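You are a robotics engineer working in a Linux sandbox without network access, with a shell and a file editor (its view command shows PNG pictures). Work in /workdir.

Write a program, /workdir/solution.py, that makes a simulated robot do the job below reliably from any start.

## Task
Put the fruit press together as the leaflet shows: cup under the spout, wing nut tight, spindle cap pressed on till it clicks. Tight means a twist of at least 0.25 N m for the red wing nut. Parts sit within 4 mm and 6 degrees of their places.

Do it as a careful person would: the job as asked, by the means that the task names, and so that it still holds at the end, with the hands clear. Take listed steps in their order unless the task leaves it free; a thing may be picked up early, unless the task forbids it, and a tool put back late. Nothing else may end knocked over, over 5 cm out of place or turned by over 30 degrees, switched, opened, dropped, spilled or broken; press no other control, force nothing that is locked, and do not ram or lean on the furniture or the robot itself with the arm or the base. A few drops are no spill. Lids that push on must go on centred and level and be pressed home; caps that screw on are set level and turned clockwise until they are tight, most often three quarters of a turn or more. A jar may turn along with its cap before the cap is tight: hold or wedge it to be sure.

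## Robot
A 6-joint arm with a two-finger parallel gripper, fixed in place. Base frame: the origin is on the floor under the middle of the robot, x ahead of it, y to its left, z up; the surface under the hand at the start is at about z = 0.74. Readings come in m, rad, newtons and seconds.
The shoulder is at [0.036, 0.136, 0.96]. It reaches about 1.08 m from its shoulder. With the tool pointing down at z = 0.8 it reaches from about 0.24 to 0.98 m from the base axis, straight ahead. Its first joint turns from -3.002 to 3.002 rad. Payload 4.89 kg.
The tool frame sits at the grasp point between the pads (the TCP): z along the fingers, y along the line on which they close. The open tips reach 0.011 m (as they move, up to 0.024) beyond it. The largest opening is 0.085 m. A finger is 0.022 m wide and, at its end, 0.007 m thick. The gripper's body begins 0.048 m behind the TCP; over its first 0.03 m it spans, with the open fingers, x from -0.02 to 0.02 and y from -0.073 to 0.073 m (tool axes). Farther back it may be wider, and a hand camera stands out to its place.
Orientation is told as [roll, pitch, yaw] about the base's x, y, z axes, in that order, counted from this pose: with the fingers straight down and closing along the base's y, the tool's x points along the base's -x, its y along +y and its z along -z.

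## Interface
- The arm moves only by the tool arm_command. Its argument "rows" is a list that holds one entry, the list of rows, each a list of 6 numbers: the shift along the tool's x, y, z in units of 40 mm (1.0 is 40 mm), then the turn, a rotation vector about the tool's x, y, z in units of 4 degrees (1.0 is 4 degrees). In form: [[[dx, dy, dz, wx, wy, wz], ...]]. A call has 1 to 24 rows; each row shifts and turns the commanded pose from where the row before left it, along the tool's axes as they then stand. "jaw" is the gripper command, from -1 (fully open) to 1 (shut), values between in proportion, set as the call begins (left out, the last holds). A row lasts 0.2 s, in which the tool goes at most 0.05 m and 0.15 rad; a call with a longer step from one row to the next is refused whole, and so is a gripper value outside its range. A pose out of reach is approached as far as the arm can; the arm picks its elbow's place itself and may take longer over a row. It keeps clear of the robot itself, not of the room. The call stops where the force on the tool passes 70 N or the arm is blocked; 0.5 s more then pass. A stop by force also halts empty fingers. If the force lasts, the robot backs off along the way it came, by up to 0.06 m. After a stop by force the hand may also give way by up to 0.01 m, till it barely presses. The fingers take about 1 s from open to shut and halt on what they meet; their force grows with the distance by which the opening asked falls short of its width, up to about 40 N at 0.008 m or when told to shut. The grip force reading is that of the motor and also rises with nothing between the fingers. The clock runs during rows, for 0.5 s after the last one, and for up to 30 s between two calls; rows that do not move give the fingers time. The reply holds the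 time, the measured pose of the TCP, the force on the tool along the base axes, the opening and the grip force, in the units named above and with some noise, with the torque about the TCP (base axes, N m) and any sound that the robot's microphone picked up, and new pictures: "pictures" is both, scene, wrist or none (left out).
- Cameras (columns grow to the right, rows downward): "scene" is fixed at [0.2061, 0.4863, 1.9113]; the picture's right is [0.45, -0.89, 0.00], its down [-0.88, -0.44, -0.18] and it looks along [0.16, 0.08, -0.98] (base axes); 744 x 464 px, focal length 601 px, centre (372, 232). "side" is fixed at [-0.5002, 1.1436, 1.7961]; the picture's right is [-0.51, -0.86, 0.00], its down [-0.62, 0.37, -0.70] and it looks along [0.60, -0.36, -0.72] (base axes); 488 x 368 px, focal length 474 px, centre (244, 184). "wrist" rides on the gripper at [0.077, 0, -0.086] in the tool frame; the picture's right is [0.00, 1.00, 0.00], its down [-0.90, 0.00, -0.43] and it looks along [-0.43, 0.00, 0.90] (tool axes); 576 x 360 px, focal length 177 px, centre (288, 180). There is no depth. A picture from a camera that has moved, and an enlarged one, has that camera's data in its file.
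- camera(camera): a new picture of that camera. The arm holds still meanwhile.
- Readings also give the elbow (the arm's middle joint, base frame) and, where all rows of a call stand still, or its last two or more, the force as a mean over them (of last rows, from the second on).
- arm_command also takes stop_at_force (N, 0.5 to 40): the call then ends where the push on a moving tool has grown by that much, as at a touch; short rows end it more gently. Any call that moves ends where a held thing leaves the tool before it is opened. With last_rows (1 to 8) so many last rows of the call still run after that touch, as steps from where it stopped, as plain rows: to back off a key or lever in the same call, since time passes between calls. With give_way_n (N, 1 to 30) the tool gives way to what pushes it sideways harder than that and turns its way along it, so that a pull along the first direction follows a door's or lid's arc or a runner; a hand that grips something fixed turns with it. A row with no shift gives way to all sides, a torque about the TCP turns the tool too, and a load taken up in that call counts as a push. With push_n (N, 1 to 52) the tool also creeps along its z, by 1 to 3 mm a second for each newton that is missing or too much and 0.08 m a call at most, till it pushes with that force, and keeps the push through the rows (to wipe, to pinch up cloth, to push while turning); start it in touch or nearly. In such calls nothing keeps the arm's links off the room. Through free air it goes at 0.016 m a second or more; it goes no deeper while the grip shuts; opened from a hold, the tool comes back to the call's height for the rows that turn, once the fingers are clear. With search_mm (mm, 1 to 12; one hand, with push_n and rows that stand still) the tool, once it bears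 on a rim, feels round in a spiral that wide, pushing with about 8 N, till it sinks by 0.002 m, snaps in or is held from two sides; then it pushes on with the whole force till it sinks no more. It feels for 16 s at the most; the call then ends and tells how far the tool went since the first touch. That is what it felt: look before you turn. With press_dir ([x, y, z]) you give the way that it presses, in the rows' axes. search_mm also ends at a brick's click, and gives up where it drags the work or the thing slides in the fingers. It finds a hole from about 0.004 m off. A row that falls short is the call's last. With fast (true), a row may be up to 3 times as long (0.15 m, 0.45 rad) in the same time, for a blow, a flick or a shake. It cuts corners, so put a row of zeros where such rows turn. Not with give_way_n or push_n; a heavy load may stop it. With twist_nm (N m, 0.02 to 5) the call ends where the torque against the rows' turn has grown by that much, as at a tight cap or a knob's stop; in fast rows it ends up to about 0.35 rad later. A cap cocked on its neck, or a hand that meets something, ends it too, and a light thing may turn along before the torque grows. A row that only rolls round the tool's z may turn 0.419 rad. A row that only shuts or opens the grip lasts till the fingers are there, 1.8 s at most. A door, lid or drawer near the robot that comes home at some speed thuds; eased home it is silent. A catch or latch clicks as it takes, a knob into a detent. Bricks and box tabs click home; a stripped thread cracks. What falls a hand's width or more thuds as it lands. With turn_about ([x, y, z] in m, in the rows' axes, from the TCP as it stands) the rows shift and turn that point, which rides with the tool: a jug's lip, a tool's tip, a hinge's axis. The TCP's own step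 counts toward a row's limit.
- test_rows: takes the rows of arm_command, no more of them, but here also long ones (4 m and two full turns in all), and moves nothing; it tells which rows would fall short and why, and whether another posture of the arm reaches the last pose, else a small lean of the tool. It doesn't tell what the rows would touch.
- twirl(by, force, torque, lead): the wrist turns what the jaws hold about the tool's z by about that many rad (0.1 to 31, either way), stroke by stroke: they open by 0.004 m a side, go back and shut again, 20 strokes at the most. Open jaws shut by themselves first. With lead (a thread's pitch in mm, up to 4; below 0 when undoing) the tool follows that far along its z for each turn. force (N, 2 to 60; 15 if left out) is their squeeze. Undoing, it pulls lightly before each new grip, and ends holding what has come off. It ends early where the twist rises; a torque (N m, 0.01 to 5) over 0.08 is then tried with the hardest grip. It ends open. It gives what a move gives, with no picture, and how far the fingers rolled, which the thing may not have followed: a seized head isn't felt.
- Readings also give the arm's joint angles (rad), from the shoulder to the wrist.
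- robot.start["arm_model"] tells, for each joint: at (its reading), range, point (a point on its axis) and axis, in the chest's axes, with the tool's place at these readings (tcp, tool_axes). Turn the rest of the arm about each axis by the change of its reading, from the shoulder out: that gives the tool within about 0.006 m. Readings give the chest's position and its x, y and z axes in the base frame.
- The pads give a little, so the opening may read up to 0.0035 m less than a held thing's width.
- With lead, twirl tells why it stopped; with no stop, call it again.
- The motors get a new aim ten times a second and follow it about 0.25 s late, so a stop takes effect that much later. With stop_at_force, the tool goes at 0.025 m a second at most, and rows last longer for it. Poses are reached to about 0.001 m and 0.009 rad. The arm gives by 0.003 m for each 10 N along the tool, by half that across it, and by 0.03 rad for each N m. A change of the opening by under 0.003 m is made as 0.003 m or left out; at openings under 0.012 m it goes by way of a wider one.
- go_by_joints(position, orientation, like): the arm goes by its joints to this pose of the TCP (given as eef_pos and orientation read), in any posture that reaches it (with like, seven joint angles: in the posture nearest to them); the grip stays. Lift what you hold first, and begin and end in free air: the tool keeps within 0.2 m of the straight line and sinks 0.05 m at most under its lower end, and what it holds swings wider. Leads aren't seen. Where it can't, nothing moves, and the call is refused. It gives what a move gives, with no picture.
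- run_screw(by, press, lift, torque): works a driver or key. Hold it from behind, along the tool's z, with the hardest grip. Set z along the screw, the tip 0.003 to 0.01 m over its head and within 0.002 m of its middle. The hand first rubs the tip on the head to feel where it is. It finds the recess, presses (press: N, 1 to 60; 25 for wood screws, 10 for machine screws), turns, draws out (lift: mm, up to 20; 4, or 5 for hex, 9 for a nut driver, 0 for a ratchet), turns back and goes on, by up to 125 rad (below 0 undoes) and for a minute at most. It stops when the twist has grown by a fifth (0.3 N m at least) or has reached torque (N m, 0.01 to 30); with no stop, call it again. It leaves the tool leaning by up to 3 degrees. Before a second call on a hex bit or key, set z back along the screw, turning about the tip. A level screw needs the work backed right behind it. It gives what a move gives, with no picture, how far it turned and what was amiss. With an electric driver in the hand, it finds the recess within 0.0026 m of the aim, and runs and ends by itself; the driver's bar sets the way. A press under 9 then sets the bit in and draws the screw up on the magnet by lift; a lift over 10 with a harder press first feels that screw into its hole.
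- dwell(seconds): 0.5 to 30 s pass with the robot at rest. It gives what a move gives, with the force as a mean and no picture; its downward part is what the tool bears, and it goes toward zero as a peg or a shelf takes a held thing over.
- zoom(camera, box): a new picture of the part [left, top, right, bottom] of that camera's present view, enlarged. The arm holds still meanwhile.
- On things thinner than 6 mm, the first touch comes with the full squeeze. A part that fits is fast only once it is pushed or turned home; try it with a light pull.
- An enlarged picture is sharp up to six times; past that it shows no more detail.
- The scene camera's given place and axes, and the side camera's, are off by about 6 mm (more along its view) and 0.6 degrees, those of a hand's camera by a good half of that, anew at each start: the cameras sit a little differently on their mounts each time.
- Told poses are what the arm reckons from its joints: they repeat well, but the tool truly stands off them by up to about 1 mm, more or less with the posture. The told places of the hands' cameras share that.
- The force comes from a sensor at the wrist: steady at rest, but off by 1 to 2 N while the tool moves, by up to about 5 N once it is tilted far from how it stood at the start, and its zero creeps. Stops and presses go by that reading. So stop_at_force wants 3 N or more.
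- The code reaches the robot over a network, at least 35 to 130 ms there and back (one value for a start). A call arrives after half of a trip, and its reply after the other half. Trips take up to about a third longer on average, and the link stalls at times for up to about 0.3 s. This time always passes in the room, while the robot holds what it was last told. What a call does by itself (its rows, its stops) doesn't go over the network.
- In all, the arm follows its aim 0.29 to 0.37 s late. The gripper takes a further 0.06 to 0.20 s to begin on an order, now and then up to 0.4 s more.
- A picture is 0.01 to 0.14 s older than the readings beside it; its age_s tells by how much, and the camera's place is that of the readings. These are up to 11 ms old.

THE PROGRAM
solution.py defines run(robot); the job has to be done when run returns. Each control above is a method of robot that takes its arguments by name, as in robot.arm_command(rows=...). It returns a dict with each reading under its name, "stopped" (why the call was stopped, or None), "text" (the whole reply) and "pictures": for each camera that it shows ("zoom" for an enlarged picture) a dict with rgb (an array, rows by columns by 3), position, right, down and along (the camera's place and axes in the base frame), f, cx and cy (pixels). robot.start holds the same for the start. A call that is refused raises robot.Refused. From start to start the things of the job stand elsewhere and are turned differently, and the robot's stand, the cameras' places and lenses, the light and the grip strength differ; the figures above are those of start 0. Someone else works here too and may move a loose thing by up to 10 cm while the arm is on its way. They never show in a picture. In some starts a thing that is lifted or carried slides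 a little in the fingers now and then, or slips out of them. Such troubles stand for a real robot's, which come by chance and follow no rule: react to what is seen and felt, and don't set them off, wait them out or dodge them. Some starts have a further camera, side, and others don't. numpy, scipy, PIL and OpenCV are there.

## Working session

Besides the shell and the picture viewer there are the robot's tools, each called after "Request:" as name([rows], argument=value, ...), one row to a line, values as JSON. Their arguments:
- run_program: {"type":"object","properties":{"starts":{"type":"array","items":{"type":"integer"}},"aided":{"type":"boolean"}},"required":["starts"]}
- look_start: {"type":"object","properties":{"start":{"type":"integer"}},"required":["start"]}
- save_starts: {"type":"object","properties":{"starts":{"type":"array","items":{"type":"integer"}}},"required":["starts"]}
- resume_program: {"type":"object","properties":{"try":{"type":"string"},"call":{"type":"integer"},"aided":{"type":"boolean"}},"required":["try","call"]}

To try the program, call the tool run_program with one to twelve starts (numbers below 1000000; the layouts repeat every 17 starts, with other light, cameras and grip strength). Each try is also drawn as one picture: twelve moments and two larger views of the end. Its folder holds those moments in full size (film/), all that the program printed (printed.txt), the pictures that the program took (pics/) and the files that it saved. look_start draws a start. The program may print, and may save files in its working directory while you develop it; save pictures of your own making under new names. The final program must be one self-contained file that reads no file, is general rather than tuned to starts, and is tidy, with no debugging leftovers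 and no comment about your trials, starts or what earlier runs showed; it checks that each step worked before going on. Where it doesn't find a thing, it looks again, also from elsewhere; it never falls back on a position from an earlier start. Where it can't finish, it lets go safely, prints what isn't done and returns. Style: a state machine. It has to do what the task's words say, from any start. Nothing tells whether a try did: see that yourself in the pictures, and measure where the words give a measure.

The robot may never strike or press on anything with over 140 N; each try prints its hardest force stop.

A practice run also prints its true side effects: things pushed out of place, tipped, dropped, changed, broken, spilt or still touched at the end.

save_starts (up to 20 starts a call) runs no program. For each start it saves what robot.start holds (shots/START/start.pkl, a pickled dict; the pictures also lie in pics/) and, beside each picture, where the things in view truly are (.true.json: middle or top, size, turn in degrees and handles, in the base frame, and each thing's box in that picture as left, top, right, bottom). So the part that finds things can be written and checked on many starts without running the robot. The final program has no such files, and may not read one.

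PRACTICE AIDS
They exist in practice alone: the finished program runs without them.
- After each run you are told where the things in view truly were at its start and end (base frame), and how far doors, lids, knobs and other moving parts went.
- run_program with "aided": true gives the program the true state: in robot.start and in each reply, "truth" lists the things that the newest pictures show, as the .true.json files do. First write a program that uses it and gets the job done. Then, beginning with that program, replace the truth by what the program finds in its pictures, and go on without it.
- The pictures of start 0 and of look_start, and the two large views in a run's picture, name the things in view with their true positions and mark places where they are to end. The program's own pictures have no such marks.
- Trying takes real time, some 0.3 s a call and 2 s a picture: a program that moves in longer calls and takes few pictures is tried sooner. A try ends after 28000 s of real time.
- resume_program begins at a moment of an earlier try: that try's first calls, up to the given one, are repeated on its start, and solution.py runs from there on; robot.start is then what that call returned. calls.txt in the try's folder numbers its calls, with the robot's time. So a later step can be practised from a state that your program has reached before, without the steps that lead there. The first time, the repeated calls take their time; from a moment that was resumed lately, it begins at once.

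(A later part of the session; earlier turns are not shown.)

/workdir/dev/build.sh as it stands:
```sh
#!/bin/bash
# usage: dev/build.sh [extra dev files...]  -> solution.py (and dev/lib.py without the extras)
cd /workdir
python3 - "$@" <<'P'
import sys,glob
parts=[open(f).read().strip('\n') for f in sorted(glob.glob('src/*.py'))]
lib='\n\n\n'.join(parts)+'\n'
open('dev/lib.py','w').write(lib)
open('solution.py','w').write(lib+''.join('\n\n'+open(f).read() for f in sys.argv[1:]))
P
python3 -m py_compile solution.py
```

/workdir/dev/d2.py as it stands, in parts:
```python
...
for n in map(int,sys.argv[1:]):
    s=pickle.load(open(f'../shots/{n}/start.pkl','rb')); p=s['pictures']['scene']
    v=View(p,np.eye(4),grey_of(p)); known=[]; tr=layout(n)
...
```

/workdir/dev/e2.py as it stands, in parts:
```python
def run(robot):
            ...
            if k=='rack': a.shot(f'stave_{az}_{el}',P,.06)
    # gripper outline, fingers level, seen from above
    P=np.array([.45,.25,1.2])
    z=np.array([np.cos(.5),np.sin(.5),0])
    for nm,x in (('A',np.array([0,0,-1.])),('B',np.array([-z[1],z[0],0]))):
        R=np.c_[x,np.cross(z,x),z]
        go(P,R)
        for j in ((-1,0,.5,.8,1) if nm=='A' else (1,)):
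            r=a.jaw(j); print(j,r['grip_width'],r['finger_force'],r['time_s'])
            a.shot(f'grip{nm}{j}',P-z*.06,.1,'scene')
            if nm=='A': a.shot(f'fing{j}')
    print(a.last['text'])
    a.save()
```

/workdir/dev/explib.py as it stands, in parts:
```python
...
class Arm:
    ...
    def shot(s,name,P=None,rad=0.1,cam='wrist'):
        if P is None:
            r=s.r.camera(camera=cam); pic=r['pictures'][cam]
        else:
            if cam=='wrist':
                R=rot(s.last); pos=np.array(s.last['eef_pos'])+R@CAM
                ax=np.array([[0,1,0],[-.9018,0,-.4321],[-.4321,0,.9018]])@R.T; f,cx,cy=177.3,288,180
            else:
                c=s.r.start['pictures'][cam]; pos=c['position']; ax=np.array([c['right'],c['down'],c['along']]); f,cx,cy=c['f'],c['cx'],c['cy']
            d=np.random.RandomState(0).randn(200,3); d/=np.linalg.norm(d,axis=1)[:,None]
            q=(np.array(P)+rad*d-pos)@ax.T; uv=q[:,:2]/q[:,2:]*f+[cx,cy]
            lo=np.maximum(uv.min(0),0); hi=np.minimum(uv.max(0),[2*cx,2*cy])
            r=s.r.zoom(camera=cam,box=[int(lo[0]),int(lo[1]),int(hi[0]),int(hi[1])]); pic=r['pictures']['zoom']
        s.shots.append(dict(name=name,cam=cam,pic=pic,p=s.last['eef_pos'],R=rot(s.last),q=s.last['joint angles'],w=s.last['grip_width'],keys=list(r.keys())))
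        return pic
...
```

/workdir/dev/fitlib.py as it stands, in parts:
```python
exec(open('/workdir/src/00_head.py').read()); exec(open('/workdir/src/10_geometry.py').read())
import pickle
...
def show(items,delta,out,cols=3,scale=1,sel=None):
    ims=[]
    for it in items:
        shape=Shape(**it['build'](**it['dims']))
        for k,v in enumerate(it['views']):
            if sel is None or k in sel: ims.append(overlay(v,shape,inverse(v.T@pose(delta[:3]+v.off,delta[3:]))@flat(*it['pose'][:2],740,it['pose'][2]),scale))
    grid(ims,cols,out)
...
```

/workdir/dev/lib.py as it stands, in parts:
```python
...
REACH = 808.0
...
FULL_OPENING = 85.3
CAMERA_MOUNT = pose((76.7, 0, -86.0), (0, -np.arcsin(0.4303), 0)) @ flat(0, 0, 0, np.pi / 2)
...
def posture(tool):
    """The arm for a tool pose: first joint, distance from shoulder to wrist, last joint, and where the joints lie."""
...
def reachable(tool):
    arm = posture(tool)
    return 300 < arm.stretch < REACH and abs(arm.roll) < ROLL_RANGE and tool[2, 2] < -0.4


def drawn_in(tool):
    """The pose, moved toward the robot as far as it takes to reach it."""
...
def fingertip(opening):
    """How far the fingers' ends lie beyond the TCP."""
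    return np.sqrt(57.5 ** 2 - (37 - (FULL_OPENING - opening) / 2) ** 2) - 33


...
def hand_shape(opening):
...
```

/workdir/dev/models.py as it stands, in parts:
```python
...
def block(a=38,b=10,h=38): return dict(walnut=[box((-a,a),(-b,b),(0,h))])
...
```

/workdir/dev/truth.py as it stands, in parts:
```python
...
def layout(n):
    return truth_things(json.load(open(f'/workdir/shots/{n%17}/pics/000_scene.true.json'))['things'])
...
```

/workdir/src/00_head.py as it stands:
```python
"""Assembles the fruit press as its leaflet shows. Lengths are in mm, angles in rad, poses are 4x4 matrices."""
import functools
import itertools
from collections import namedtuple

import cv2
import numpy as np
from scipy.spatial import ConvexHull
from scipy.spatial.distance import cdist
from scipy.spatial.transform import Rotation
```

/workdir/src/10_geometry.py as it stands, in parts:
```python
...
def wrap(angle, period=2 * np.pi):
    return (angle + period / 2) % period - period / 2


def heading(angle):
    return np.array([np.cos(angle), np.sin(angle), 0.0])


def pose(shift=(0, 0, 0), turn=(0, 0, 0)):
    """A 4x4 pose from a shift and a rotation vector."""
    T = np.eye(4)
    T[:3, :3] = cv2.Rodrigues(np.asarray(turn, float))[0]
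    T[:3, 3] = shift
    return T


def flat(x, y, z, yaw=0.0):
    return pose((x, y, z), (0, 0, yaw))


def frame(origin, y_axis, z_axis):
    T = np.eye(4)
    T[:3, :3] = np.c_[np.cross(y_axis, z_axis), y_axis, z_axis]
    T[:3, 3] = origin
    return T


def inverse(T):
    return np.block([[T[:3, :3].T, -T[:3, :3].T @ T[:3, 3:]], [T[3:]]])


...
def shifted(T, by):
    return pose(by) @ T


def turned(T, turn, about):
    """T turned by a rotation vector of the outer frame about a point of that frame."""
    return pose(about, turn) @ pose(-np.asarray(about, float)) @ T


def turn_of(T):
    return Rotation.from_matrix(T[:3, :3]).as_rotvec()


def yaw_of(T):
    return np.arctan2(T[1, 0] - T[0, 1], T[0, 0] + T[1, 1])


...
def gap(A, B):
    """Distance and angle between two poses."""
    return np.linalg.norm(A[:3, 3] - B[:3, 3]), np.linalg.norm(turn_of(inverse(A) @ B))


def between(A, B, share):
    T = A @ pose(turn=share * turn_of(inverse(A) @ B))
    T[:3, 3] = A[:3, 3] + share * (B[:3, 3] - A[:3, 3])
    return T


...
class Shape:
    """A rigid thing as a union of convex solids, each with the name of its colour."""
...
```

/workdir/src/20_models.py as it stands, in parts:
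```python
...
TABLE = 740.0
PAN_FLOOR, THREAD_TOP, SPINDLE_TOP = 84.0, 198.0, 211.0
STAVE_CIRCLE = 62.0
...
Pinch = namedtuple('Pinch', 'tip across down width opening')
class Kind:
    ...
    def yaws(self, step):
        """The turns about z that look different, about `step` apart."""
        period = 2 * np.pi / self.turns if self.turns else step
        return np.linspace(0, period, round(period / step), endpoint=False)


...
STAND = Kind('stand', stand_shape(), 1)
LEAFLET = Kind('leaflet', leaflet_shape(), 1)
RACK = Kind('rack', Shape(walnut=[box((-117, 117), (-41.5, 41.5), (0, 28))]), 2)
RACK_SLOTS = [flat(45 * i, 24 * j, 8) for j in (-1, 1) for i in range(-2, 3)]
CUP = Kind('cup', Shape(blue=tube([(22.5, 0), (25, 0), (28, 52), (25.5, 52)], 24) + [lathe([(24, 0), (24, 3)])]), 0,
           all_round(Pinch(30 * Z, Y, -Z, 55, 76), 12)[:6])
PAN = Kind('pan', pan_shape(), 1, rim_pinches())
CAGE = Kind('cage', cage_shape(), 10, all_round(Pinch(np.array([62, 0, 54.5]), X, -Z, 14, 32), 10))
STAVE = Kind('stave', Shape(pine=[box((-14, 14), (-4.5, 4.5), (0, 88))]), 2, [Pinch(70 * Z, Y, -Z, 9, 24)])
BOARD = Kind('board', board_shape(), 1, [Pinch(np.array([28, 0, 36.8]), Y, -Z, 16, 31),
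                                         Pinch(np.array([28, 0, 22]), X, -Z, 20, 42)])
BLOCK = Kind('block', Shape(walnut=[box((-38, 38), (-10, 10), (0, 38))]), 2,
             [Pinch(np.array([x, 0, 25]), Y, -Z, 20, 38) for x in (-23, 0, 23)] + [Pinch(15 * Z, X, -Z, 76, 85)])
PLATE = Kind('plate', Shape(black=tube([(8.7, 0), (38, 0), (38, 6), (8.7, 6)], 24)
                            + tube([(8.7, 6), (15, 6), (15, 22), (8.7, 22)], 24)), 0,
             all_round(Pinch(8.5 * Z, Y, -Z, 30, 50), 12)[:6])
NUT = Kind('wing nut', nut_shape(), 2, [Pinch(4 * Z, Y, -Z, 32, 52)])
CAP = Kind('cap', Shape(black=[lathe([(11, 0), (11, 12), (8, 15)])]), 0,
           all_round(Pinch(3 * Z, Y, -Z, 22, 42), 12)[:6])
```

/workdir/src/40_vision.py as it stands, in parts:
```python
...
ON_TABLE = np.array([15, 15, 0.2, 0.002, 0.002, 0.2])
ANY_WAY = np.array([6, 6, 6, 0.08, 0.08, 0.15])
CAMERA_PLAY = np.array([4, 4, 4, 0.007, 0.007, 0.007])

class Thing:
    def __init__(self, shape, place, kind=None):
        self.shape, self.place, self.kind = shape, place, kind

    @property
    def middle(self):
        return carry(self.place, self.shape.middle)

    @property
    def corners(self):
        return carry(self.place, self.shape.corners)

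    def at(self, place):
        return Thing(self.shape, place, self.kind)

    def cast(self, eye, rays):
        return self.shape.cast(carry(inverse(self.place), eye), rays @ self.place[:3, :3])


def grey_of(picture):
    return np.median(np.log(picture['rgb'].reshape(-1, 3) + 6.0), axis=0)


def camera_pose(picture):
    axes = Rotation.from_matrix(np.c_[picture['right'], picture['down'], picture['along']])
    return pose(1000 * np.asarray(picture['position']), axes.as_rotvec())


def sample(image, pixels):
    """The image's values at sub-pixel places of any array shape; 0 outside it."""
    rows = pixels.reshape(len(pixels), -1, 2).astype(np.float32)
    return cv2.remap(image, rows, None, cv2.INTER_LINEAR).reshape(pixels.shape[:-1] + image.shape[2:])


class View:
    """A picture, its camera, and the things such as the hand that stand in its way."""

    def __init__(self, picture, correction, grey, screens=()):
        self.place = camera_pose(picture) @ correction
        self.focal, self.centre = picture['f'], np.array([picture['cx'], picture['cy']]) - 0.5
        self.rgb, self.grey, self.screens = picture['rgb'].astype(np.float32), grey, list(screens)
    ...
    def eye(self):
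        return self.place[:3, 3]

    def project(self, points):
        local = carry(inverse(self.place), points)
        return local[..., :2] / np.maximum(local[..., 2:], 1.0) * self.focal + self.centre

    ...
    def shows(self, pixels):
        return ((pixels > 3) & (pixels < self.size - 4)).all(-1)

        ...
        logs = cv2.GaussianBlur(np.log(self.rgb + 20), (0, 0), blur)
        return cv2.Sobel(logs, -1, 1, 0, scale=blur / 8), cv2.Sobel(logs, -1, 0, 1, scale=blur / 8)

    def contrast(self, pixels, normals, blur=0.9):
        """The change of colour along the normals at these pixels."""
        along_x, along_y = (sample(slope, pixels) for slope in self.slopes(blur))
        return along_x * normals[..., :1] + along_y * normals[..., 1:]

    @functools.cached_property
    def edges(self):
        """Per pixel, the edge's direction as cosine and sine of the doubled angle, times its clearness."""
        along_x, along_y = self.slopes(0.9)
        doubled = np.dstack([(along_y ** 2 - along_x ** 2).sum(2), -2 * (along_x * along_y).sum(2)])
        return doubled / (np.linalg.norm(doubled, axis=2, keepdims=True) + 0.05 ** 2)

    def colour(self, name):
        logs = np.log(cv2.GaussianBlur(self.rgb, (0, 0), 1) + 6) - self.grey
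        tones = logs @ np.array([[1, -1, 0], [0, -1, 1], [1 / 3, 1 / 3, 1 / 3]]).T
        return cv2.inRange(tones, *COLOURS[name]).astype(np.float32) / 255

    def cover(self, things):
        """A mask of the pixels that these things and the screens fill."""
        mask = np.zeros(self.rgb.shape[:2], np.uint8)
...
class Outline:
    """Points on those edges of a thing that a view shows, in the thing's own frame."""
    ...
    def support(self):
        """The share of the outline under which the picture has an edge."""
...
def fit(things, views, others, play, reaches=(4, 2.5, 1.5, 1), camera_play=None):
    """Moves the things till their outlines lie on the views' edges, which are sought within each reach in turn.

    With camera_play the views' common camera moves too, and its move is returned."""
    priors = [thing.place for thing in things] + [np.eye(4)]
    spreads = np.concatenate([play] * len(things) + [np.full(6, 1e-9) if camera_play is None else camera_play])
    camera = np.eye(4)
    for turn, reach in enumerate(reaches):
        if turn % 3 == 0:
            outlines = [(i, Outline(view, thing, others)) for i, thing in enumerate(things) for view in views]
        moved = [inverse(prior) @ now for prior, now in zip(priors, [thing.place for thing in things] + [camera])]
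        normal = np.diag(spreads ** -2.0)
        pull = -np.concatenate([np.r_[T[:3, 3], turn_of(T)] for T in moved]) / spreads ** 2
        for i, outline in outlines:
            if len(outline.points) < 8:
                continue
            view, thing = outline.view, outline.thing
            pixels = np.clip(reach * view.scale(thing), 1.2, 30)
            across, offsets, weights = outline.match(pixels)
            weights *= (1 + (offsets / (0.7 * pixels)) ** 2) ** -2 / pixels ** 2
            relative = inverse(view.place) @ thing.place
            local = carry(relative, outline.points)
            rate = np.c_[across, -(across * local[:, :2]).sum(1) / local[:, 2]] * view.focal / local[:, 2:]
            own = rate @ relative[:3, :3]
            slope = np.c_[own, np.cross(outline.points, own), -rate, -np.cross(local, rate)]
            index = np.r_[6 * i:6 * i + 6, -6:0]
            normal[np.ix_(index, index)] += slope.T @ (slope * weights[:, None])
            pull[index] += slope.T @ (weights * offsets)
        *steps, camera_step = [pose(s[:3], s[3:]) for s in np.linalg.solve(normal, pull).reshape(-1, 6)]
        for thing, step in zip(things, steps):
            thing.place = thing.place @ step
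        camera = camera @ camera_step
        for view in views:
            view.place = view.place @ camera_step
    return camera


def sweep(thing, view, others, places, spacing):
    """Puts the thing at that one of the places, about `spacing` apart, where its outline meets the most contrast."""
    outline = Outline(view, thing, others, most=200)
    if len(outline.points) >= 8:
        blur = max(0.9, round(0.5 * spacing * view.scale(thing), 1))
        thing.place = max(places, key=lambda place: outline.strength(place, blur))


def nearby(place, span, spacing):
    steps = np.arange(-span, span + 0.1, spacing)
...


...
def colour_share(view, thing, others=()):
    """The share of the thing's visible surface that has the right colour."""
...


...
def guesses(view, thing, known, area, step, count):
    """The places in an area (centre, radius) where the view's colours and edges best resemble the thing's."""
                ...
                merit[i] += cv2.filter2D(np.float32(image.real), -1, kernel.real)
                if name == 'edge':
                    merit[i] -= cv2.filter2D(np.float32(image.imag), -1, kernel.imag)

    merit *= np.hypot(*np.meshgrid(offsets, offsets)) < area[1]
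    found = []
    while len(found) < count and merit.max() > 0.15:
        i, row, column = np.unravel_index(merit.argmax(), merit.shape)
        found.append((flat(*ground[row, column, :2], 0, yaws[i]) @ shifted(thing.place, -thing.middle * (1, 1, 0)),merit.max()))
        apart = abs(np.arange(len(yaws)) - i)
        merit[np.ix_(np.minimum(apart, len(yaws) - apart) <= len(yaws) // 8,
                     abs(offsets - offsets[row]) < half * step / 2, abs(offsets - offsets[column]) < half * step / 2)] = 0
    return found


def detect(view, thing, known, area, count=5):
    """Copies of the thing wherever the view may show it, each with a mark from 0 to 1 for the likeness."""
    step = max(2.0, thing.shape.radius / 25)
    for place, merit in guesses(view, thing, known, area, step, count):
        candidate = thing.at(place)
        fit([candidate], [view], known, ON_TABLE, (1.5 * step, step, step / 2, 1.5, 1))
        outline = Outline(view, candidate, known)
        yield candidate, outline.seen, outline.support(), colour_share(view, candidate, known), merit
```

```bash
cd /workdir && python3 - <<'E'
s=open('src/10_geometry.py').read()
s=s.replace('''    def cast(self, eye, rays):''','''    @functools.cached_property
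    def skeleton(self):
        """Points along the edges, a few mm apart."""
        points = np.vstack([np.linspace(a, b, int(np.linalg.norm(b - a) / 5) + 2) for a, b in self.corners[self.edge_ends]])
        return points[np.unique(np.round(points / 2.5), axis=0, return_index=True)[1]]

    def cast(self, eye, rays):''')
s+='''

class Thing:
    """A shape at a place. It may ride on another thing, and it is fitted to pictures about its pivot."""

    def __init__(self, shape, place, kind=None, carrier=None):
        self.shape, self.place, self.kind, self.carrier = shape, place, kind, carrier
        self.pivot = np.eye(4)

    @property
    def middle(self):
        return carry(self.place, self.shape.middle)

    @property
    def corners(self):
        return carry(self.place, self.shape.corners)

    def at(self, place):
        return Thing(self.shape, place, self.kind)

    def cast(self, eye, rays):
        return self.shape.cast(carry(inverse(self.place), eye), rays @ self.place[:3, :3])

    def distance(self, points, within):
        points = points[np.linalg.norm(points - self.middle, axis=1) < self.shape.radius + within]
        return self.shape.distance(carry(inverse(self.place), points), within).min(initial=within)

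    def apart(self, other, within):
        """The room between two things, up to `within`."""
        if np.linalg.norm(self.middle - other.middle) > self.shape.radius + other.shape.radius + within:
            return within
        return min(a.distance(carry(b.place, b.shape.skeleton), within) for a, b in ((self, other), (other, self)))


def joined(base, riders):
    """A thing and those that ride on it, as one."""
    solids = {}
    for thing in [base] + list(riders):
        for colour, solid in zip(thing.shape.colours, thing.shape.solids):
            solids.setdefault(str(colour), []).append(carry(inverse(base.place) @ thing.place, solid))
    return Thing(Shape(**solids), base.place, base.kind)
'''
s=s.replace('''def inverse(T):
    return np.block([[T[:3, :3].T, -T[:3, :3].T @ T[:3, 3:]], [T[3:]]])''','''inverse = np.linalg.inv''')
open('src/10_geometry.py','w').write(s)

s=open('src/40_vision.py').read()
i=s.index('class Thing:'); j=s.index('def grey_of')
s=s[:i]+s[j:]
s=s.replace('''ANY_WAY =''','''IN_HAND = np.array([4, 1, 4, 0.03, 0.1, 0.03])
ANY_WAY =''')
s=s.replace('''    priors = [thing.place for thing in things] + [np.eye(4)]
''','''    def states():
        return [thing.place @ thing.pivot for thing in things] + [camera]

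    camera = np.eye(4)
    priors = states()
''').replace('''    camera = np.eye(4)
    for turn, reach''','''    for turn, reach''')
s=s.replace("zip(priors, [thing.place for thing in things] + [camera])]","zip(priors, states())]")
s=s.replace('''            own = rate @ relative[:3, :3]
            slope = np.c_[own, np.cross(outline.points, own), -rate, -np.cross(local, rate)]''','''            own = rate @ (relative @ thing.pivot)[:3, :3]
            levers = carry(inverse(thing.pivot), outline.points)
            slope = np.c_[own, np.cross(levers, own), -rate, -np.cross(local, rate)]''')
s=s.replace("            thing.place = thing.place @ step\n","            thing.place = thing.place @ thing.pivot @ step @ inverse(thing.pivot)\n")
s=s.replace('''        found.append((flat(*ground[row, column, :2], 0, yaws[i]) @ shifted(thing.place, -thing.middle * (1, 1, 0)),merit.max()))''','''        found.append(flat(*ground[row, column, :2], 0, yaws[i]) @ shifted(thing.place, -thing.middle * (1, 1, 0)))''')
i=s.index('def detect(')
s=s[:i]+'''def likeness(view, thing, others):
    """From 0 to 1, how well the view bears out that the thing is at its place."""
    outline = Outline(view, thing, others)
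    return outline.support() * np.sqrt(colour_share(view, thing, others)) * min(1, 2 * outline.seen)


def detect(view, thing, known, area, count=5):
    """Copies of a resting thing wherever in the area the view may show it, each with its likeness."""
    step, found = max(2.0, thing.shape.radius / 25), []
    for place in guesses(view, thing, known, area, step, count):
        candidate = thing.at(place)
        fit([candidate], [view], known, ON_TABLE, (1.5 * step, step, step / 2, 1.5, 1))
        found.append((likeness(view, candidate, known), candidate))
    return found
'''
open('src/40_vision.py','w').write(s)
E
cat > src/50_planning.py <<'E'
# ---------------------------------------------------------------- planning

# How the hand holds a part: the tool's pose in the part's frame, the pinch, and how far the tool leans.
Hold = namedtuple('Hold', 'tool pinch pitch')
LET_GO = 3.5


def hand_at(tool, opening):
    return Thing(hand_shape(round(opening)), tool)


def room(tool, opening, things, load=None, within=25):
    """The least room that the hand, the arm and a held thing (placed in the tool's frame) have among the things."""
    joints = posture(tool).joints
    arm = np.vstack([np.linspace(a, b, 6) for a, b in zip(joints, joints[1:])])
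    moving = [hand_at(tool, opening)] + ([load.at(tool @ load.place)] if load else [])
    least = min([arm[:, 2].min() - 65 - TABLE] + [part.corners[:, 2].min() - TABLE for part in moving])
    for thing in things:
        least = min([least, thing.distance(arm, within + 65) - 65] + [part.apart(thing, within) for part in moving])
    return least


def holds(kind, pitches):
    for pinch, pitch, flip in itertools.product(kind.pinches, pitches, (1, -1)):
        down = carry(pose(turn=pitch * pinch.across), pinch.down)
        corner = max(10 * np.cos(pitch) + 8.5 * abs(np.sin(pitch)), 7.5 * np.cos(pitch) + 11 * abs(np.sin(pitch)))
        pad_middle = pinch.tip - corner * pinch.down
        yield Hold(frame(pad_middle - (fingertip(pinch.width) - 10) * down, flip * pinch.across, down), pinch, pitch)


def awkwardness(tool, opening, things):
    """What it costs to put the hand there; infinite if it can't be done."""
    if not (reachable(tool) and reachable(shifted(tool, 50 * Z))):
        return np.inf
    free, arm = room(tool, opening, things, within=15), posture(tool)
    return 6 / (free + 1) + max(0, arm.stretch - 760) / 40 + 0.2 * abs(arm.roll) if free > 0.3 else np.inf


def best_hold(thing, goals, at_pick, at_goal):
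    """The least awkward hold that serves both where the thing lies and at one of the goals, with that goal."""
    options = []
    for pitches in np.radians([0]), np.radians([-15, 15]), np.radians([-30, 30]), np.radians([-45, 45]):
        costs = {}
        for hold in holds(thing.kind, pitches):
            cost = 6 * abs(hold.pitch) + awkwardness(thing.place @ hold.tool, hold.pinch.opening, at_pick)
            for goal in goals if cost < np.inf else ():
                key = tuple(np.round(goal @ hold.tool, 2).ravel())
                if key not in costs:
                    costs[key] = awkwardness(goal @ hold.tool, hold.pinch.width + LET_GO, at_goal)
                options.append((cost + costs[key], hold, goal))
        cost, hold, goal = min(options, key=lambda option: option[0], default=(np.inf, None, None))
        if cost < 6 * (max(pitches) + 0.5):
            break
    return (hold, goal) if cost < np.inf else None


def swing(start, end):
    """Poses along a straight way that turns the wrist the way round in which its range allows."""
    first, last = posture(start), posture(end)
    twist = (last.swing - first.swing) - (last.roll - first.roll)
    untwisted = turned(end, -twist * Z, end[:3, 3])
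    distance, lean = gap(start, untwisted)
    count = int(max(distance / 40, (abs(twist) + lean) / 0.3)) + 1
    way = [between(start, untwisted, i / count) for i in range(count + 1)]
    return [drawn_in(turned(T, twist * i / count * Z, T[:3, 3])) for i, T in enumerate(way)]


def route(start, end, opening, things, load=None):
    """The lowest level way from above one pose to above another that passes clear of the things."""
    lowest = max(start[2, 3], end[2, 3])
    for height in np.arange(lowest, TABLE + 460, 25):
        way = swing(*(shifted(T, (height - T[2, 3]) * Z) for T in (start, end)))
        margins = np.minimum(18, 6 + np.array([min(gap(T, way[0])[0], gap(T, way[-1])[0]) for T in way]) / 4)
        if all(room(T, opening, things, load, 20) > margin for T, margin in zip(way, margins)):
            return way
    return swing(*(shifted(T, (max(lowest, TABLE + 460) - T[2, 3]) * Z) for T in (start, end)))


def vantage(point, height, roll, things, lean=0.0):
    """A clear tool pose over a point, at least so high, with the wrist at about that roll."""
    outward = heading(np.arctan2(point[1], point[0]))
    level = frame((*point[:2], height), np.cross(Z, outward), -Z)
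    level = turned(level, (posture(level).roll - roll) * Z, level[:3, 3])
    tool = turned(level, lean * np.cross(outward, Z), level[:3, 3])
    while room(drawn_in(tool), FULL_OPENING, things) < 20 and tool[2, 3] < TABLE + 460:
        tool = shifted(tool, 20 * Z)
    return drawn_in(tool)
E
cat > src/60_arm.py <<'E'
# ---------------------------------------------------------------- the robot

STILL = [0.0] * 6
ROW_SECONDS = 0.2


class Arm:
    """Moves the tool by poses. `tool` is where it was last sent, set right by each picture of the wrist camera."""

    def __init__(self, robot):
        self.robot = robot
        self.note(robot.start)
        self.tool = self.measured

    def note(self, reply):
        self.reply = reply
        axes = Rotation.from_euler('xyz', reply['orientation']) * Rotation.from_rotvec(np.pi * Y)
        self.measured = pose(1000 * np.array(reply['eef_pos']), axes.as_rotvec())
        self.opening = 1000 * reply['grip_width']
        self.force, self.torque = np.array(reply['force']), np.array(reply['wrist_torque'])

    def send(self, rows, **options):
        self.note(self.robot.arm_command(rows=[rows], **options))

    def follow(self, way, speed=220, spin=1.6, **options):
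        """Goes through the poses at a speed in mm/s and rad/s, and tells whether it got to the end."""
        steps = [self.tool]
        for target in way:
            start = steps[-1]
            distance, angle = gap(start, target)
            rolls = distance < 0.1 and start[:3, 2] @ target[:3, 2] > 0.999999
            turn = ROW_SECONDS * min(spin, 2.0 if rolls or options.get('fast') else 0.72)
            count = int(np.ceil(max(distance / (speed * ROW_SECONDS), angle / turn) - 1e-4))
            steps += [between(start, target, (i + 1) / count) for i in range(count)]
        for first in range(0, len(steps) - 1, 23):
            part = steps[first:first + 24]
            moves = [inverse(a) @ b for a, b in zip(part, part[1:])]
            self.send([[*map(float, T[:3, 3] / 40), *map(float, turn_of(T) / np.radians(4))] for T in moves] + [STILL],
                      **options)
            distance, angle = gap(self.measured, part[-1])
            if self.reply['stopped'] or distance > 8 or angle > 0.06:
                self.tool = self.measured
                return False
            self.tool = part[-1]
        return True

    def move(self, target, **options):
        return self.follow([target], **options)

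    def rise(self, height, **options):
        """Straight up, and in toward the robot where the arm is too short for that."""
        count = int(height / 40) + 1
        return self.follow([drawn_in(shifted(self.tool, height * (i + 1) / count * Z)) for i in range(count)], **options)

    def travel(self, target, things, load=None):
        """Up, across and down to the target."""
        way = route(self.tool, target, self.opening, things, load)
        return (self.rise(way[0][2, 3] - self.tool[2, 3])
                and self.follow(way, **({} if load else {'fast': True}))
                and self.follow([drawn_in(shifted(target, up * Z)) for up in np.arange(way[0][2, 3] - target[2, 3], 0, -40)]
                                + [target], speed=150))

    def open_to(self, opening):
        self.send([STILL], jaw=float(np.interp(opening, (0, 7.6, 20.8, 42.8, FULL_OPENING), (1, 0.8, 0.5, 0, -1))))


class Cameras:
    def __init__(self, robot, arm):
        self.robot, self.arm = robot, arm
        self.whole = robot.start['pictures']
        self.corrections = {name: np.eye(4) for name in self.whole}
        self.greys = {name: grey_of(picture) for name, picture in self.whole.items()}

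    def look(self, name, points=None):
        """A new view from that camera, enlarged to frame the points if there are any."""
        if points is None:
            picture = self.robot.camera(camera=name)['pictures'][name]
        else:
            whole = View(self.whole[name], self.corrections[name], 0)
            if name == 'wrist':
                whole.place = self.arm.tool @ CAMERA_MOUNT @ self.corrections[name]
            pixels = whole.project(points).clip(0, whole.size)
            size = whole.size * np.clip((np.ptp(pixels, axis=0) / whole.size).max(), 0.3, 1)
            corner = np.clip((pixels.min(0) + pixels.max(0) - size) / 2, 0, whole.size - size)
            picture = self.robot.zoom(camera=name, box=[int(v) for v in (*corner, *(corner + size))])['pictures']['zoom']
        if name == 'wrist':
            self.arm.tool = camera_pose(picture) @ inverse(CAMERA_MOUNT)
        return View(picture, self.corrections[name], self.greys[name], [hand_at(self.arm.tool, self.arm.opening)])


def about(things, margin):
    """Points that frame the things with a margin."""
    corners = np.vstack([thing.corners[::max(1, len(thing.corners) // 100)] for thing in things])
    return np.vstack([corners + margin * heading(a) for a in np.arange(4) * np.pi / 2])
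E
cat > src/70_job.py <<'E'
# ---------------------------------------------------------------- the job

# A step of the leaflet: the part, the part that it is set on, its place on that one, how far from that place it
# is aimed, and how high above it the part waits to be lined up.
Step = namedtuple('Step', 'name kind base place aim hover')

STEPS = [Step('cup', CUP, STAND, flat(124, 0, 14), 1.2 * X, 95),
         Step('pan', PAN, STAND, flat(0, 0, 80), 0 * X, 146),
         Step('cage', CAGE, STAND, flat(0, 0, PAN_FLOOR), 0 * X, 36),
         *[Step(f'stave {i + 1}', STAVE, CAGE, flat(0, 0, 0, i * np.pi / 5) @ flat(STAVE_CIRCLE, 0, 0, np.pi / 2), 0 * X, 80)
           for i in range(10)],
         *[Step(f'board {i + 1}', BOARD, STAND, flat(0, 0, PAN_FLOOR, i * np.pi), 0.6 * X, 140) for i in range(2)],
         *[Step(f'block {i + 1}', BLOCK, STAND, flat(0, y, 120), 0 * X, 104) for i, y in enumerate((20, -20))],
         Step('plate', PLATE, STAND, flat(0, 0, 158), 0 * X, 66),
         Step('wing nut', NUT, STAND, flat(0, 0, 180), 0 * X, 44),
         Step('cap', CAP, STAND, flat(0, 0, SPINDLE_TOP - 11), 0 * X, 24)]

LOOSE = {PAN: 1, CAGE: 1, CUP: 1, PLATE: 1, NUT: 1, BOARD: 2, BLOCK: 2, CAP: 1}
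LIKELY = 0.3


class GiveUp(Exception):
    """The job can't be finished."""


class Job:
    """A state machine: each state is a method that returns the next state, or None at the end."""

    def __init__(self, robot):
        self.robot, self.arm = robot, Arm(robot)
        self.cameras = Cameras(robot, self.arm)
        self.things, self.fitted = [], {}
        self.step = self.part = self.hold = self.goal = self.load = None
        self.tries = Counter()
        scene = View(robot.start['pictures']['scene'], np.eye(4), 0)
        aim = scene.eye + scene.place[:3, 2] * (TABLE - scene.eye[2]) / scene.place[2, 2]
        self.bearing = np.arctan2(aim[1], aim[0])

    def run(self):
        state = self.survey
        while state:
            state = state()

    # What is known.

    def all_of(self, kind):
        return [thing for thing in self.things if thing.kind is kind]

    def without(self, *things):
        return [thing for thing in self.things if thing not in things]

    def riders(self, base):
        return [thing for thing in self.things if thing.carrier is base]

    def put(self, base, place):
        """Notes a new place for a thing and for all that rides on it."""
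        move = place @ inverse(base.place)
        for thing in [base] + self.riders(base):
            thing.place = move @ thing.place

    def seat(self):
        return self.all_of(self.step.base)[0].place @ self.step.place

    def count(self, what, most):
        self.tries[what] += 1
        if self.tries[what] > most:
            raise GiveUp(f'{what} too often')

    # Looking.

    def spot(self, kind, views, count=1):
        """Adds the likeliest things of a kind that the views, each with its area, show."""
        model = Thing(kind.shape, flat(0, 0, TABLE), kind)
        staves = [Thing(STAVE.shape, model.place @ slot, STAVE) for slot in RACK_SLOTS] if kind is RACK else []
        model = joined(model, staves) if staves else model
        found = [pair for view, area in views for pair in detect(view, model, self.things, area)]
        for mark, thing in sorted(found, key=lambda pair: -pair[0]):
            if mark > LIKELY and len(self.all_of(kind)) < count and all(thing.apart(t, 1) > -3 for t in self.things):
                thing.shape = kind.shape
                self.things += [thing] + [Thing(STAVE.shape, thing.place @ slot, STAVE, thing) for slot in RACK_SLOTS
                                          if kind is RACK]

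    def find_again(self, thing, view, radius):
        """Sets right the place of a thing on the table, if the view shows it within a radius of it."""
        riders = self.riders(thing)
        group, others = joined(thing, riders) if riders else thing.at(thing.place), self.without(thing, *riders)
        found = detect(view, group, others, (group.middle, radius), 4)
        mark, best = max(found, key=lambda pair: pair[0], default=(0, None))
        if mark > LIKELY:
            turn = wrap(yaw_of(best.place @ inverse(thing.place)), 2 * np.pi / (thing.kind.turns or 1000))
            self.put(thing, flat(*best.place[:2, 3], 0, turn) @ shifted(thing.place, -thing.place[:3, 3] * (1, 1, 0)))
        return mark > LIKELY

    def refine(self, thing, view, play, span=3):
        """Fits a thing that is about at its place to the view, and tells its likeness."""
        trial = thing.at(thing.place)
        trial.pivot, others = pose(thing.shape.middle), self.without(thing)
        sweep(trial, view, others, nearby(thing.place, span, 1), 1)
        fit([trial], [view], others, play, (2, 1.5, 1, 0.7, 0.5))
        mark = likeness(view, trial, others)
        if mark > LIKELY:
            self.put(thing, trial.place)
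        return mark

    # The states.

    def survey(self):
        """With the arm out of the way, finds the things in the scene camera's pictures."""
        self.arm.travel(vantage(450 * heading(self.bearing - 1.15), TABLE + 380, 0, []), [])
        whole = self.cameras.look('scene'), (780 * heading(self.bearing), 650)
        tiles = []
        for side in (-0.42, 0, 0.42):
            centre = 760 * heading(self.bearing + side) + TABLE * Z
            tiles.append((self.cameras.look('scene', [centre + 370 * heading(a) for a in range(6)]), (centre, 340)))
        for kind in STAND, RACK, LEAFLET:
            self.spot(kind, [whole])
        for kind, count in LOOSE.items():
            self.spot(kind, tiles, count)
        return self.calibrate

    def calibrate(self):
        """Looks at the stand from four sides to learn how the wrist camera truly sits on the hand."""
        stand, views = self.all_of(STAND)[0], []
        surveyed = stand.place
        self.arm.open_to(FULL_OPENING)
        for roll, height in (-2.3, 360), (-0.8, 270), (0.8, 360), (2.3, 270):
            self.arm.travel(vantage(stand.middle, TABLE + height, roll, self.things), self.things)
            views.append(self.cameras.look('wrist', about([stand], 40)))
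            if len(views) == 1:
                self.find_again(stand, views[0], 130)
        fit([stand], views, self.things, ON_TABLE, (8, 6, 4))
        play = ON_TABLE * (1, 1, 0.2, 0.2, 0.2, 1)
        self.cameras.corrections['wrist'] = fit([stand], views, self.things, play, (6, 5, 4, 3, 2, 1.5, 1, 0.8), CAMERA_PLAY)
        offset = (stand.place - surveyed)[:3, 3]
        self.cameras.corrections['scene'] = pose(offset @ camera_pose(self.cameras.whole['scene'])[:3, :3])
        for thing in self.without(stand):
            thing.place = shifted(thing.place, offset)
        return self.choose

    def choose(self):
        self.step = next((step for step in STEPS if step.name not in self.fitted), None)
        if self.step is None:
            return self.finish
        self.tries.clear()
        free = [thing for thing in self.all_of(self.step.kind) if thing not in self.fitted.values()]
        self.part = min(free, key=lambda thing: np.linalg.norm(thing.middle[:2]))
        return self.plan

    def plan(self):
        """Chooses a hold that suits both ends of the way; failing that, one to set the part down nearer."""
        part, kind = self.part, self.part.kind
        aimed = self.seat() @ pose(self.step.aim)
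        goals = [aimed @ flat(0, 0, 0, 2 * np.pi * i / (kind.turns or 12)) for i in range(kind.turns or 12)]
        others = self.without(part)
        plan = best_hold(part, goals, others, others)
        if plan is None:
            raise GiveUp('no hold')
        self.hold, goal = plan
        self.goal = inverse(self.seat()) @ goal
        return self.approach

    def over(self, place):
        """The pose from which the hand looks at the part at that place, the fingers clear above it."""
        tool = place @ self.hold.tool
        lowest = hand_at(tool, self.hold.pinch.width).corners[:, 2].min()
        return drawn_in(shifted(tool, (self.part.at(place).corners[:, 2].max() - lowest + 30) * Z))

    def approach(self):
        part = self.part
        self.count('went for the part', 8)
        self.arm.open_to(self.hold.pinch.opening)
        self.arm.travel(self.over(part.place), self.things)
        expected = part.place
        view = self.cameras.look('wrist', about([part], 35))
        if part.carrier:
            seen = self.refine(part.carrier, view, ON_TABLE, 8) > LIKELY and self.refine(part, view, ANY_WAY) > LIKELY
        else:
            seen = self.find_again(part, view, 40) and self.refine(part, view, ON_TABLE, 1) > LIKELY
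        if not seen:
            raise GiveUp('part not seen')
        distance, angle = gap(expected, part.place)
        return self.plan if distance > 10 or angle > 0.12 else self.grasp

    def grasp(self):
        arm, part, pinch = self.arm, self.part, self.hold.pinch
        tool = part.place @ self.hold.tool
        arm.move(shifted(tool, (self.over(part.place)[2, 3] - tool[2, 3] - 20) * Z), speed=80)
        if not arm.move(tool, stop_at_force=6):
            raise GiveUp('blocked at grasp')
        arm.open_to(pinch.width - (4 if part.kind is CUP else 8))
        self.things.remove(part)
        part.carrier = None
        self.load = part.at(inverse(arm.tool) @ part.place)
        arm.rise(30, speed=40)
        return self.carry

    def target(self, above):
        """The tool pose that puts the held part so high above its goal."""
        return shifted(self.seat() @ self.goal @ inverse(self.load.place), above * Z)

    def carry(self):
        if not self.arm.travel(self.target(self.step.hover), self.things, self.load):
            raise GiveUp('carry stopped')
        return self.align

    def align(self):
        """Sees the part in the hand and its seat in one picture, and lines the two up."""
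        arm, base = self.arm, self.all_of(self.step.base)[0]
        held = self.load.at(arm.tool @ self.load.place)
        view = self.cameras.look('wrist', about([held, held.at(self.seat())], 40))
        held.place = arm.tool @ self.load.place
        held.pivot = inverse(self.load.place) @ pose((fingertip(arm.opening) - 8) * Z)
        slides = [pose((x, 0, z), (0, a, 0)) for x in range(-6, 7, 2) for z in range(-6, 7, 2) for a in np.arange(-0.12, 0.13, 0.04)]
        sweep(held, view, self.things, [held.place @ held.pivot @ T @ inverse(held.pivot) for T in slides], 2)
        fit([held], [view], self.things, IN_HAND, (3, 2, 1.5, 1, 0.7, 0.5))
        self.load.place = inverse(arm.tool) @ held.place
        view.screens.append(held)
        self.refine(base, view, ON_TABLE, 2)
        distance, angle = gap(arm.tool, self.target(self.step.hover))
        arm.move(self.target(self.step.hover), speed=50, spin=0.3)
        self.count('lined the part up', 8)
        return self.align if distance > 4 or angle > 0.05 else self.insert

    def insert(self):
        arm = self.arm
        arm.move(self.target(0.5), speed=15, stop_at_force=5)
        short = arm.tool[2, 3] - self.target(0)[2, 3]
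        if self.step.kind in (NUT, CAP):
            return None
        if short > 3:
            arm.rise(self.step.hover - short, speed=40)
            return self.align
        return self.release

    def release(self):
        arm, part = self.arm, self.part
        part.place, part.carrier = self.seat() @ self.goal, self.all_of(STAND)[0]
        self.things.append(part)
        arm.open_to(self.hold.pinch.width + LET_GO)
        self.load = None
        arm.rise(self.over(part.place)[2, 3] - arm.tool[2, 3], speed=50)
        return self.check

    def check(self):
        part = self.part
        view = self.cameras.look('wrist', about([part], 25))
        self.refine(part, view, ANY_WAY)
        self.fitted[self.step.name] = part
        return self.choose

    def finish(self):
        return None


def run(robot):
    Job(robot).run()
E
sed -i 's/from collections import namedtuple/from collections import Counter, namedtuple/' src/00_head.py
cat > dev/hooks.py <<'E'
# ---- dev hooks
import pickle, time, os, sys, traceback, base64
np.set_printoptions(precision=2, suppress=True, linewidth=200)
DEV = dict(calls=0, n=0, job=None, views=[])
def fmt(T): return '[%.1f %.1f %.1f | %.1f %.1f %.1f]' % (*T[:3, 3], *np.degrees(turn_of(T)))
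def _wrap_robot(robot):
    class R:
        start = robot.start; Refused = robot.Refused
        def __getattr__(s, n):
            f = getattr(robot, n)
            def g(**k):
                r = f(**k); DEV['calls'] += 1
                if 'truth' in r and r['truth']: DEV['truth'] = r['truth']
                if n in ('zoom', 'camera'): DEV['piccall'] = DEV['calls']
                else:
                    extra = {a: b for a, b in k.items() if a != 'rows'}
                    snd = [f'{a}={r[a]}' for a in r if 'sound' in a.lower() or 'heard' in a.lower()]
                    if r['stopped'] or snd or (extra and 'fast' not in extra) or DEV.get('verbose'):
                        print('   #%d t%.1f %s' % (DEV['calls'], r['time_s'], extra), 'z%.1f' % (r['eef_pos'][2] * 1e3 - 740), 'F', r['force'], 'M', r['wrist_torque'], 'w%.1f/%.0fN' % (r['grip_width'] * 1e3, r['finger_force']), *snd, 'STOP ' + str(r['stopped']) if r['stopped'] else '')
                return r
            return g
    return R()
_look = Cameras.look
def look(self, name, points=None):
    v = _look(self, name, points); v.call = DEV['calls']; DEV['views'].append(v); return v
Cameras.look = look
def _overlay(v, things, name):
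    im = cv2.resize(v.rgb[:, :, ::-1].astype(np.uint8), None, fx=1.5, fy=1.5, interpolation=cv2.INTER_CUBIC)
    held = [t for t in v.screens if t.kind]; v.screens = [t for t in v.screens if not t.kind]
    for t in things + held:
        if not v.shows(v.project(t.corners)).any(): continue
        o = Outline(v, t, things + held, most=250, spacing=4)
        for u, w in (o.pixels(t.place)[0] + .5) * 1.5: im[int(w), int(u)] = (0, 255, 255) if t in held else (0, 255, 0)
    cv2.putText(im, name, (4, 14), 0, .5, (0, 255, 0), 1)
    cv2.imwrite('ov_%03d.jpg' % v.call, im, [1, 92])
_likeness = likeness
def likeness(view, thing, others):
    m = _likeness(view, thing, others); DEV.setdefault('marks', []).append((thing.kind.name if thing.kind else '?', m)); return m
def dump(job, state):
    T = job.things + ([job.part] if job.part is not None and job.part not in job.things else [])
    ix = lambda t: None if t is None else T.index(t)
    return dict(state=state, things=[(t.kind.name, t.place, ix(t.carrier), t in job.things) for t in T], fitted={k: ix(v) for k, v in job.fitted.items()},
                part=ix(job.part), step=job.step and job.step.name, hold=job.hold and (job.hold.tool, tuple(job.hold.pinch), job.hold.pitch), goal=job.goal,
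                load=job.load and job.load.place, corr=job.cameras.corrections, greys=job.cameras.greys, tool=job.arm.tool, bearing=job.bearing,
                whole={k: {a: (b if a != 'rgb' else b.shape) for a, b in p.items()} for k, p in job.cameras.whole.items()},
                extra={k: v for k, v in vars(job).items() if k in getattr(job, 'KEEP', ()) or k in ('ground', 'parked', 'turned', 'strokes')})
def restore(job, d):
    K = {k.name: k for k in globals().values() if isinstance(k, Kind)}
    T = [Thing(K[n].shape, p, K[n]) for n, p, c, _ in d['things']]
    for t, (_, _, c, _) in zip(T, d['things']): t.carrier = None if c is None else T[c]
    job.things = [t for t, x in zip(T, d['things']) if x[3]]; job.fitted = {k: T[v] for k, v in d['fitted'].items()}
    job.part = None if d['part'] is None else T[d['part']]; job.step = next((s for s in STEPS if s.name == d['step']), None)
    job.hold = d['hold'] and Hold(d['hold'][0], Pinch(*d['hold'][1]), d['hold'][2]); job.goal = d['goal']
    job.load = None if d['load'] is None else job.part.at(d['load'])
    job.cameras.corrections, job.cameras.greys, job.arm.tool, job.bearing = d['corr'], d['greys'], d['tool'], d['bearing']
    job.cameras.whole = {k: {**p, 'rgb': np.zeros(p['rgb'], np.uint8)} for k, p in d['whole'].items()}
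    vars(job).update(d['extra'])
def _traced(job, name):
    f = getattr(Job, name)
    def g():
        DEV['states'][DEV['calls']] = DEV['states'].get(DEV['calls']) or dump(job, name)
        DEV['views'].clear(); DEV['marks'] = []; t0 = time.process_time(); c0 = DEV['calls']
        before = {t: t.place for t in job.things}; load = job.load and job.load.place
        try: return f(job)
        finally:
            best = {}
            for k, m in DEV['marks']: best.setdefault(k, []).append(round(m, 2))
            s = '%s %s #%d-%d cpu%.1f' % (job.step.name if job.step else '', name.upper(), c0, DEV['calls'], time.process_time() - t0)
            s += ''.join(' %s:%s' % (k, ','.join('%.2f' % x for x in sorted(v)[::-1][:4])) for k, v in best.items())
            for t in job.things:
                if t in before and (t.carrier is None or t is job.part or t.kind is CAGE) and name != 'calibrate':
                    if gap(before[t], t.place)[0] > .02 and not (t.carrier and np.allclose(inverse(before[t.carrier]) @ before[t], inverse(t.carrier.place) @ t.place, atol=1e-3)):
                        s += ' d%s%s' % (t.kind.name, fmt(inverse(before[t]) @ t.place))
            if name == 'plan' and job.hold: s += ' pitch %.0f tip %s roll %.1f/%.1f' % (np.degrees(job.hold.pitch), job.hold.pinch.tip, posture(job.part.place @ job.hold.tool).roll, posture(job.arm.tool).roll)
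            if job.load and load is not None and not np.allclose(load, job.load.place): s += ' slide' + fmt(job.load.place @ inverse(load))
            if name == 'calibrate': s += ' cam' + fmt(job.cameras.corrections['wrist']) + ' stand' + fmt(job.all_of(STAND)[0].place)
            if name == 'survey': s += '\n' + '; '.join('%s %.0f %.0f %.0f' % (t.kind.name, *t.place[:2, 3], np.degrees(yaw_of(t.place))) for t in job.things if t.kind is not STAVE)
            print(s, flush=True)
            for v in DEV['views']: _overlay(v, job.things, '%s %s' % (job.step.name if job.step else '', name))
            if DEV.get('stop') and DEV['stop'](job, name): raise SystemExit
    return g
def run(robot):
    DEV['states'] = {}
    r = _wrap_robot(robot)
    if DEV.get('resume'):
        d = pickle.loads(base64.b64decode(DEV['resume'])); DEV['calls'] = d['calls']
        r.start = {**robot.start, 'pictures': {k: {**p, 'rgb': np.zeros(p['rgb'], np.uint8)} for k, p in d['whole'].items()}}
        if 'eef_pos' not in r.start: r.start = {**r.dwell(seconds=0.5), 'pictures': r.start['pictures']}
    job = Job(r)
    for name in STATES: setattr(job, name, _traced(job, name))
    try:
        if DEV.get('resume'):
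            restore(job, d); job.survey = getattr(job, DEV.get('state') or d['state'])
        job.run()
    except SystemExit: pass
    except Exception: traceback.print_exc(file=sys.stdout)
    finally: pickle.dump(DEV['states'], open('states.pkl', 'wb'))
STATES = [n for n in 'survey calibrate choose plan approach grasp carry align insert release check finish search screw tighten press retrieve recover'.split() if hasattr(Job, n)]
E
dev/build.sh dev/hooks.py; cd dev; cat > p1.py <<'E'
from truth import *
import time
class Fake(Job):
    def __init__(s,n):
        s.things=[Thing(k.shape,T,k) for k,T in layout(n)]; s.fitted={}; s.tries=Counter()
for n in range(17):
    j=Fake(n); out=[]; t0=time.time()
    for st in STEPS:
        if st.name in('board 2','block 2') or st.kind in (PLATE,NUT,CAP): continue
        j.choose() ; j.step=st
        j.part=min([t for t in j.all_of(st.kind) if t not in j.fitted.values()],key=lambda t:np.linalg.norm(t.middle[:2]))
        try:
            j.plan(); pick=j.part.place@j.hold.tool; g=j.seat()@j.goal
            a=room(pick,j.hold.pinch.opening,j.without(j.part)); b=room(g@j.hold.tool,j.hold.pinch.width+LET_GO,j.without(j.part))
            hov=posture(shifted(g@j.hold.tool,st.hover*Z)).stretch
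            if st.kind is not STAVE or j.hold.pitch or hov>REACH: out.append('%s p%.0f r%.1f/%.1f%s'%(st.name,np.degrees(j.hold.pitch),a,b,' HOV%.0f'%hov if hov>REACH else ''))
        except GiveUp: out.append(st.name+' NONE'); g=j.seat()
        j.part.place=g; j.fitted[st.name]=j.part
        if st.name=='board 1':
            t=Thing(BOARD.shape,g@flat(0,0,0,np.pi),BOARD); j.things.append(t); j.fitted['board 2']=t
    print(n,'%.0fs'%(time.time()-t0),'; '.join(out))
E
python3 p1.py
```

```text
0 1s cup p0 r14.7/13.5; pan p15 r2.2/8.8; cage p0 r25.0/2.0; board 1 NONE; block 1 p-15 r25.0/2.4
1 1s cup p0 r25.0/13.4; pan p0 r2.2/10.6; cage p0 r25.0/2.0; board 1 NONE; block 1 p15 r25.0/2.5
2 1s cup p0 r25.0/13.4; pan p0 r2.2/10.6; cage p0 r25.0/1.9; board 1 NONE; block 1 p-15 r25.0/2.4
3 1s cup p0 r25.0/13.4; pan p0 r2.2/10.6; cage p0 r25.0/2.0; stave 7 p0 r19.6/4.0 HOV810; stave 8 p-15 r18.3/4.0 HOV814; stave 9 p-15 r17.6/4.0; stave 10 p-30 r25.0/3.9; board 1 NONE; block 1 p-15 r25.0/2.4
4 1s cup p0 r25.0/13.4; pan p0 r2.2/10.6; cage p0 r25.0/2.0; board 1 NONE; block 1 p15 r25.0/2.4
5 1s cup p0 r25.0/13.5; pan p15 r2.2/10.7; cage p0 r25.0/2.0; stave 6 NONE; stave 7 NONE; stave 8 p-45 r18.4/1.4; stave 9 p-45 r18.4/1.4; stave 10 p-45 r25.0/1.4; board 1 NONE; block 1 NONE
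6 1s cup p0 r25.0/13.4; pan p0 r2.2/10.6; cage p0 r25.0/1.9; board 1 NONE; block 1 p-15 r19.5/2.4
7 1s cup p0 r25.0/13.4; pan p0 r2.2/10.6; cage p0 r25.0/1.9; board 1 NONE; block 1 p-15 r25.0/2.4
8 1s cup p0 r25.0/13.4; pan p0 r2.2/10.4; cage p0 r25.0/2.0; stave 2 p0 r17.1/4.0 HOV811; stave 3 p15 r17.3/4.0 HOV811; stave 4 p15 r17.8/4.0 HOV815; stave 5 p0 r20.2/4.0 HOV815; board 1 NONE; block 1 p15 r25.0/2.4
9 1s cup p0 r25.0/13.4; pan p0 r2.2/10.6; cage p0 r25.0/2.0; board 1 NONE; block 1 p15 r25.0/2.4
10 1s cup p0 r25.0/13.5; pan p0 r2.2/10.6; cage p0 r25.0/2.0; board 1 NONE; block 1 p-15 r25.0/2.4
11 1s cup p0 r25.0/13.4; pan p0 r2.2/10.6; cage p0 r25.0/2.0; board 1 NONE; block 1 p15 r25.0/2.4
12 1s cup p0 r25.0/13.4; pan p0 r2.2/10.4; cage p0 r25.0/2.0; board 1 NONE; block 1 p15 r25.0/2.4
13 1s cup p0 r25.0/13.4; pan p0 r2.2/10.4; cage p0 r25.0/2.0; board 1 NONE; block 1 p15 r25.0/2.4
14 1s cup p0 r25.0/13.5; pan p0 r2.2/10.6; cage p0 r25.0/2.0; stave 3 p-15 r17.3/4.0; stave 4 NONE; stave 5 p-15 r17.8/4.0 HOV813; stave 6 p15 r14.6/4.0; board 1 NONE; block 1 NONE
15 1s cup p0 r25.0/13.5; pan p0 r2.2/10.6; cage p0 r25.0/2.0; board 1 NONE; block 1 p-15 r25.0/2.5
16 1s cup p0 r25.0/13.4; pan p0 r2.2/10.4; cage p0 r25.0/2.0; stave 9 p-15 r18.3/4.0; stave 10 p-15 r25.0/4.0; board 1 NONE; block 1 p-15 r25.0/2.5
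```

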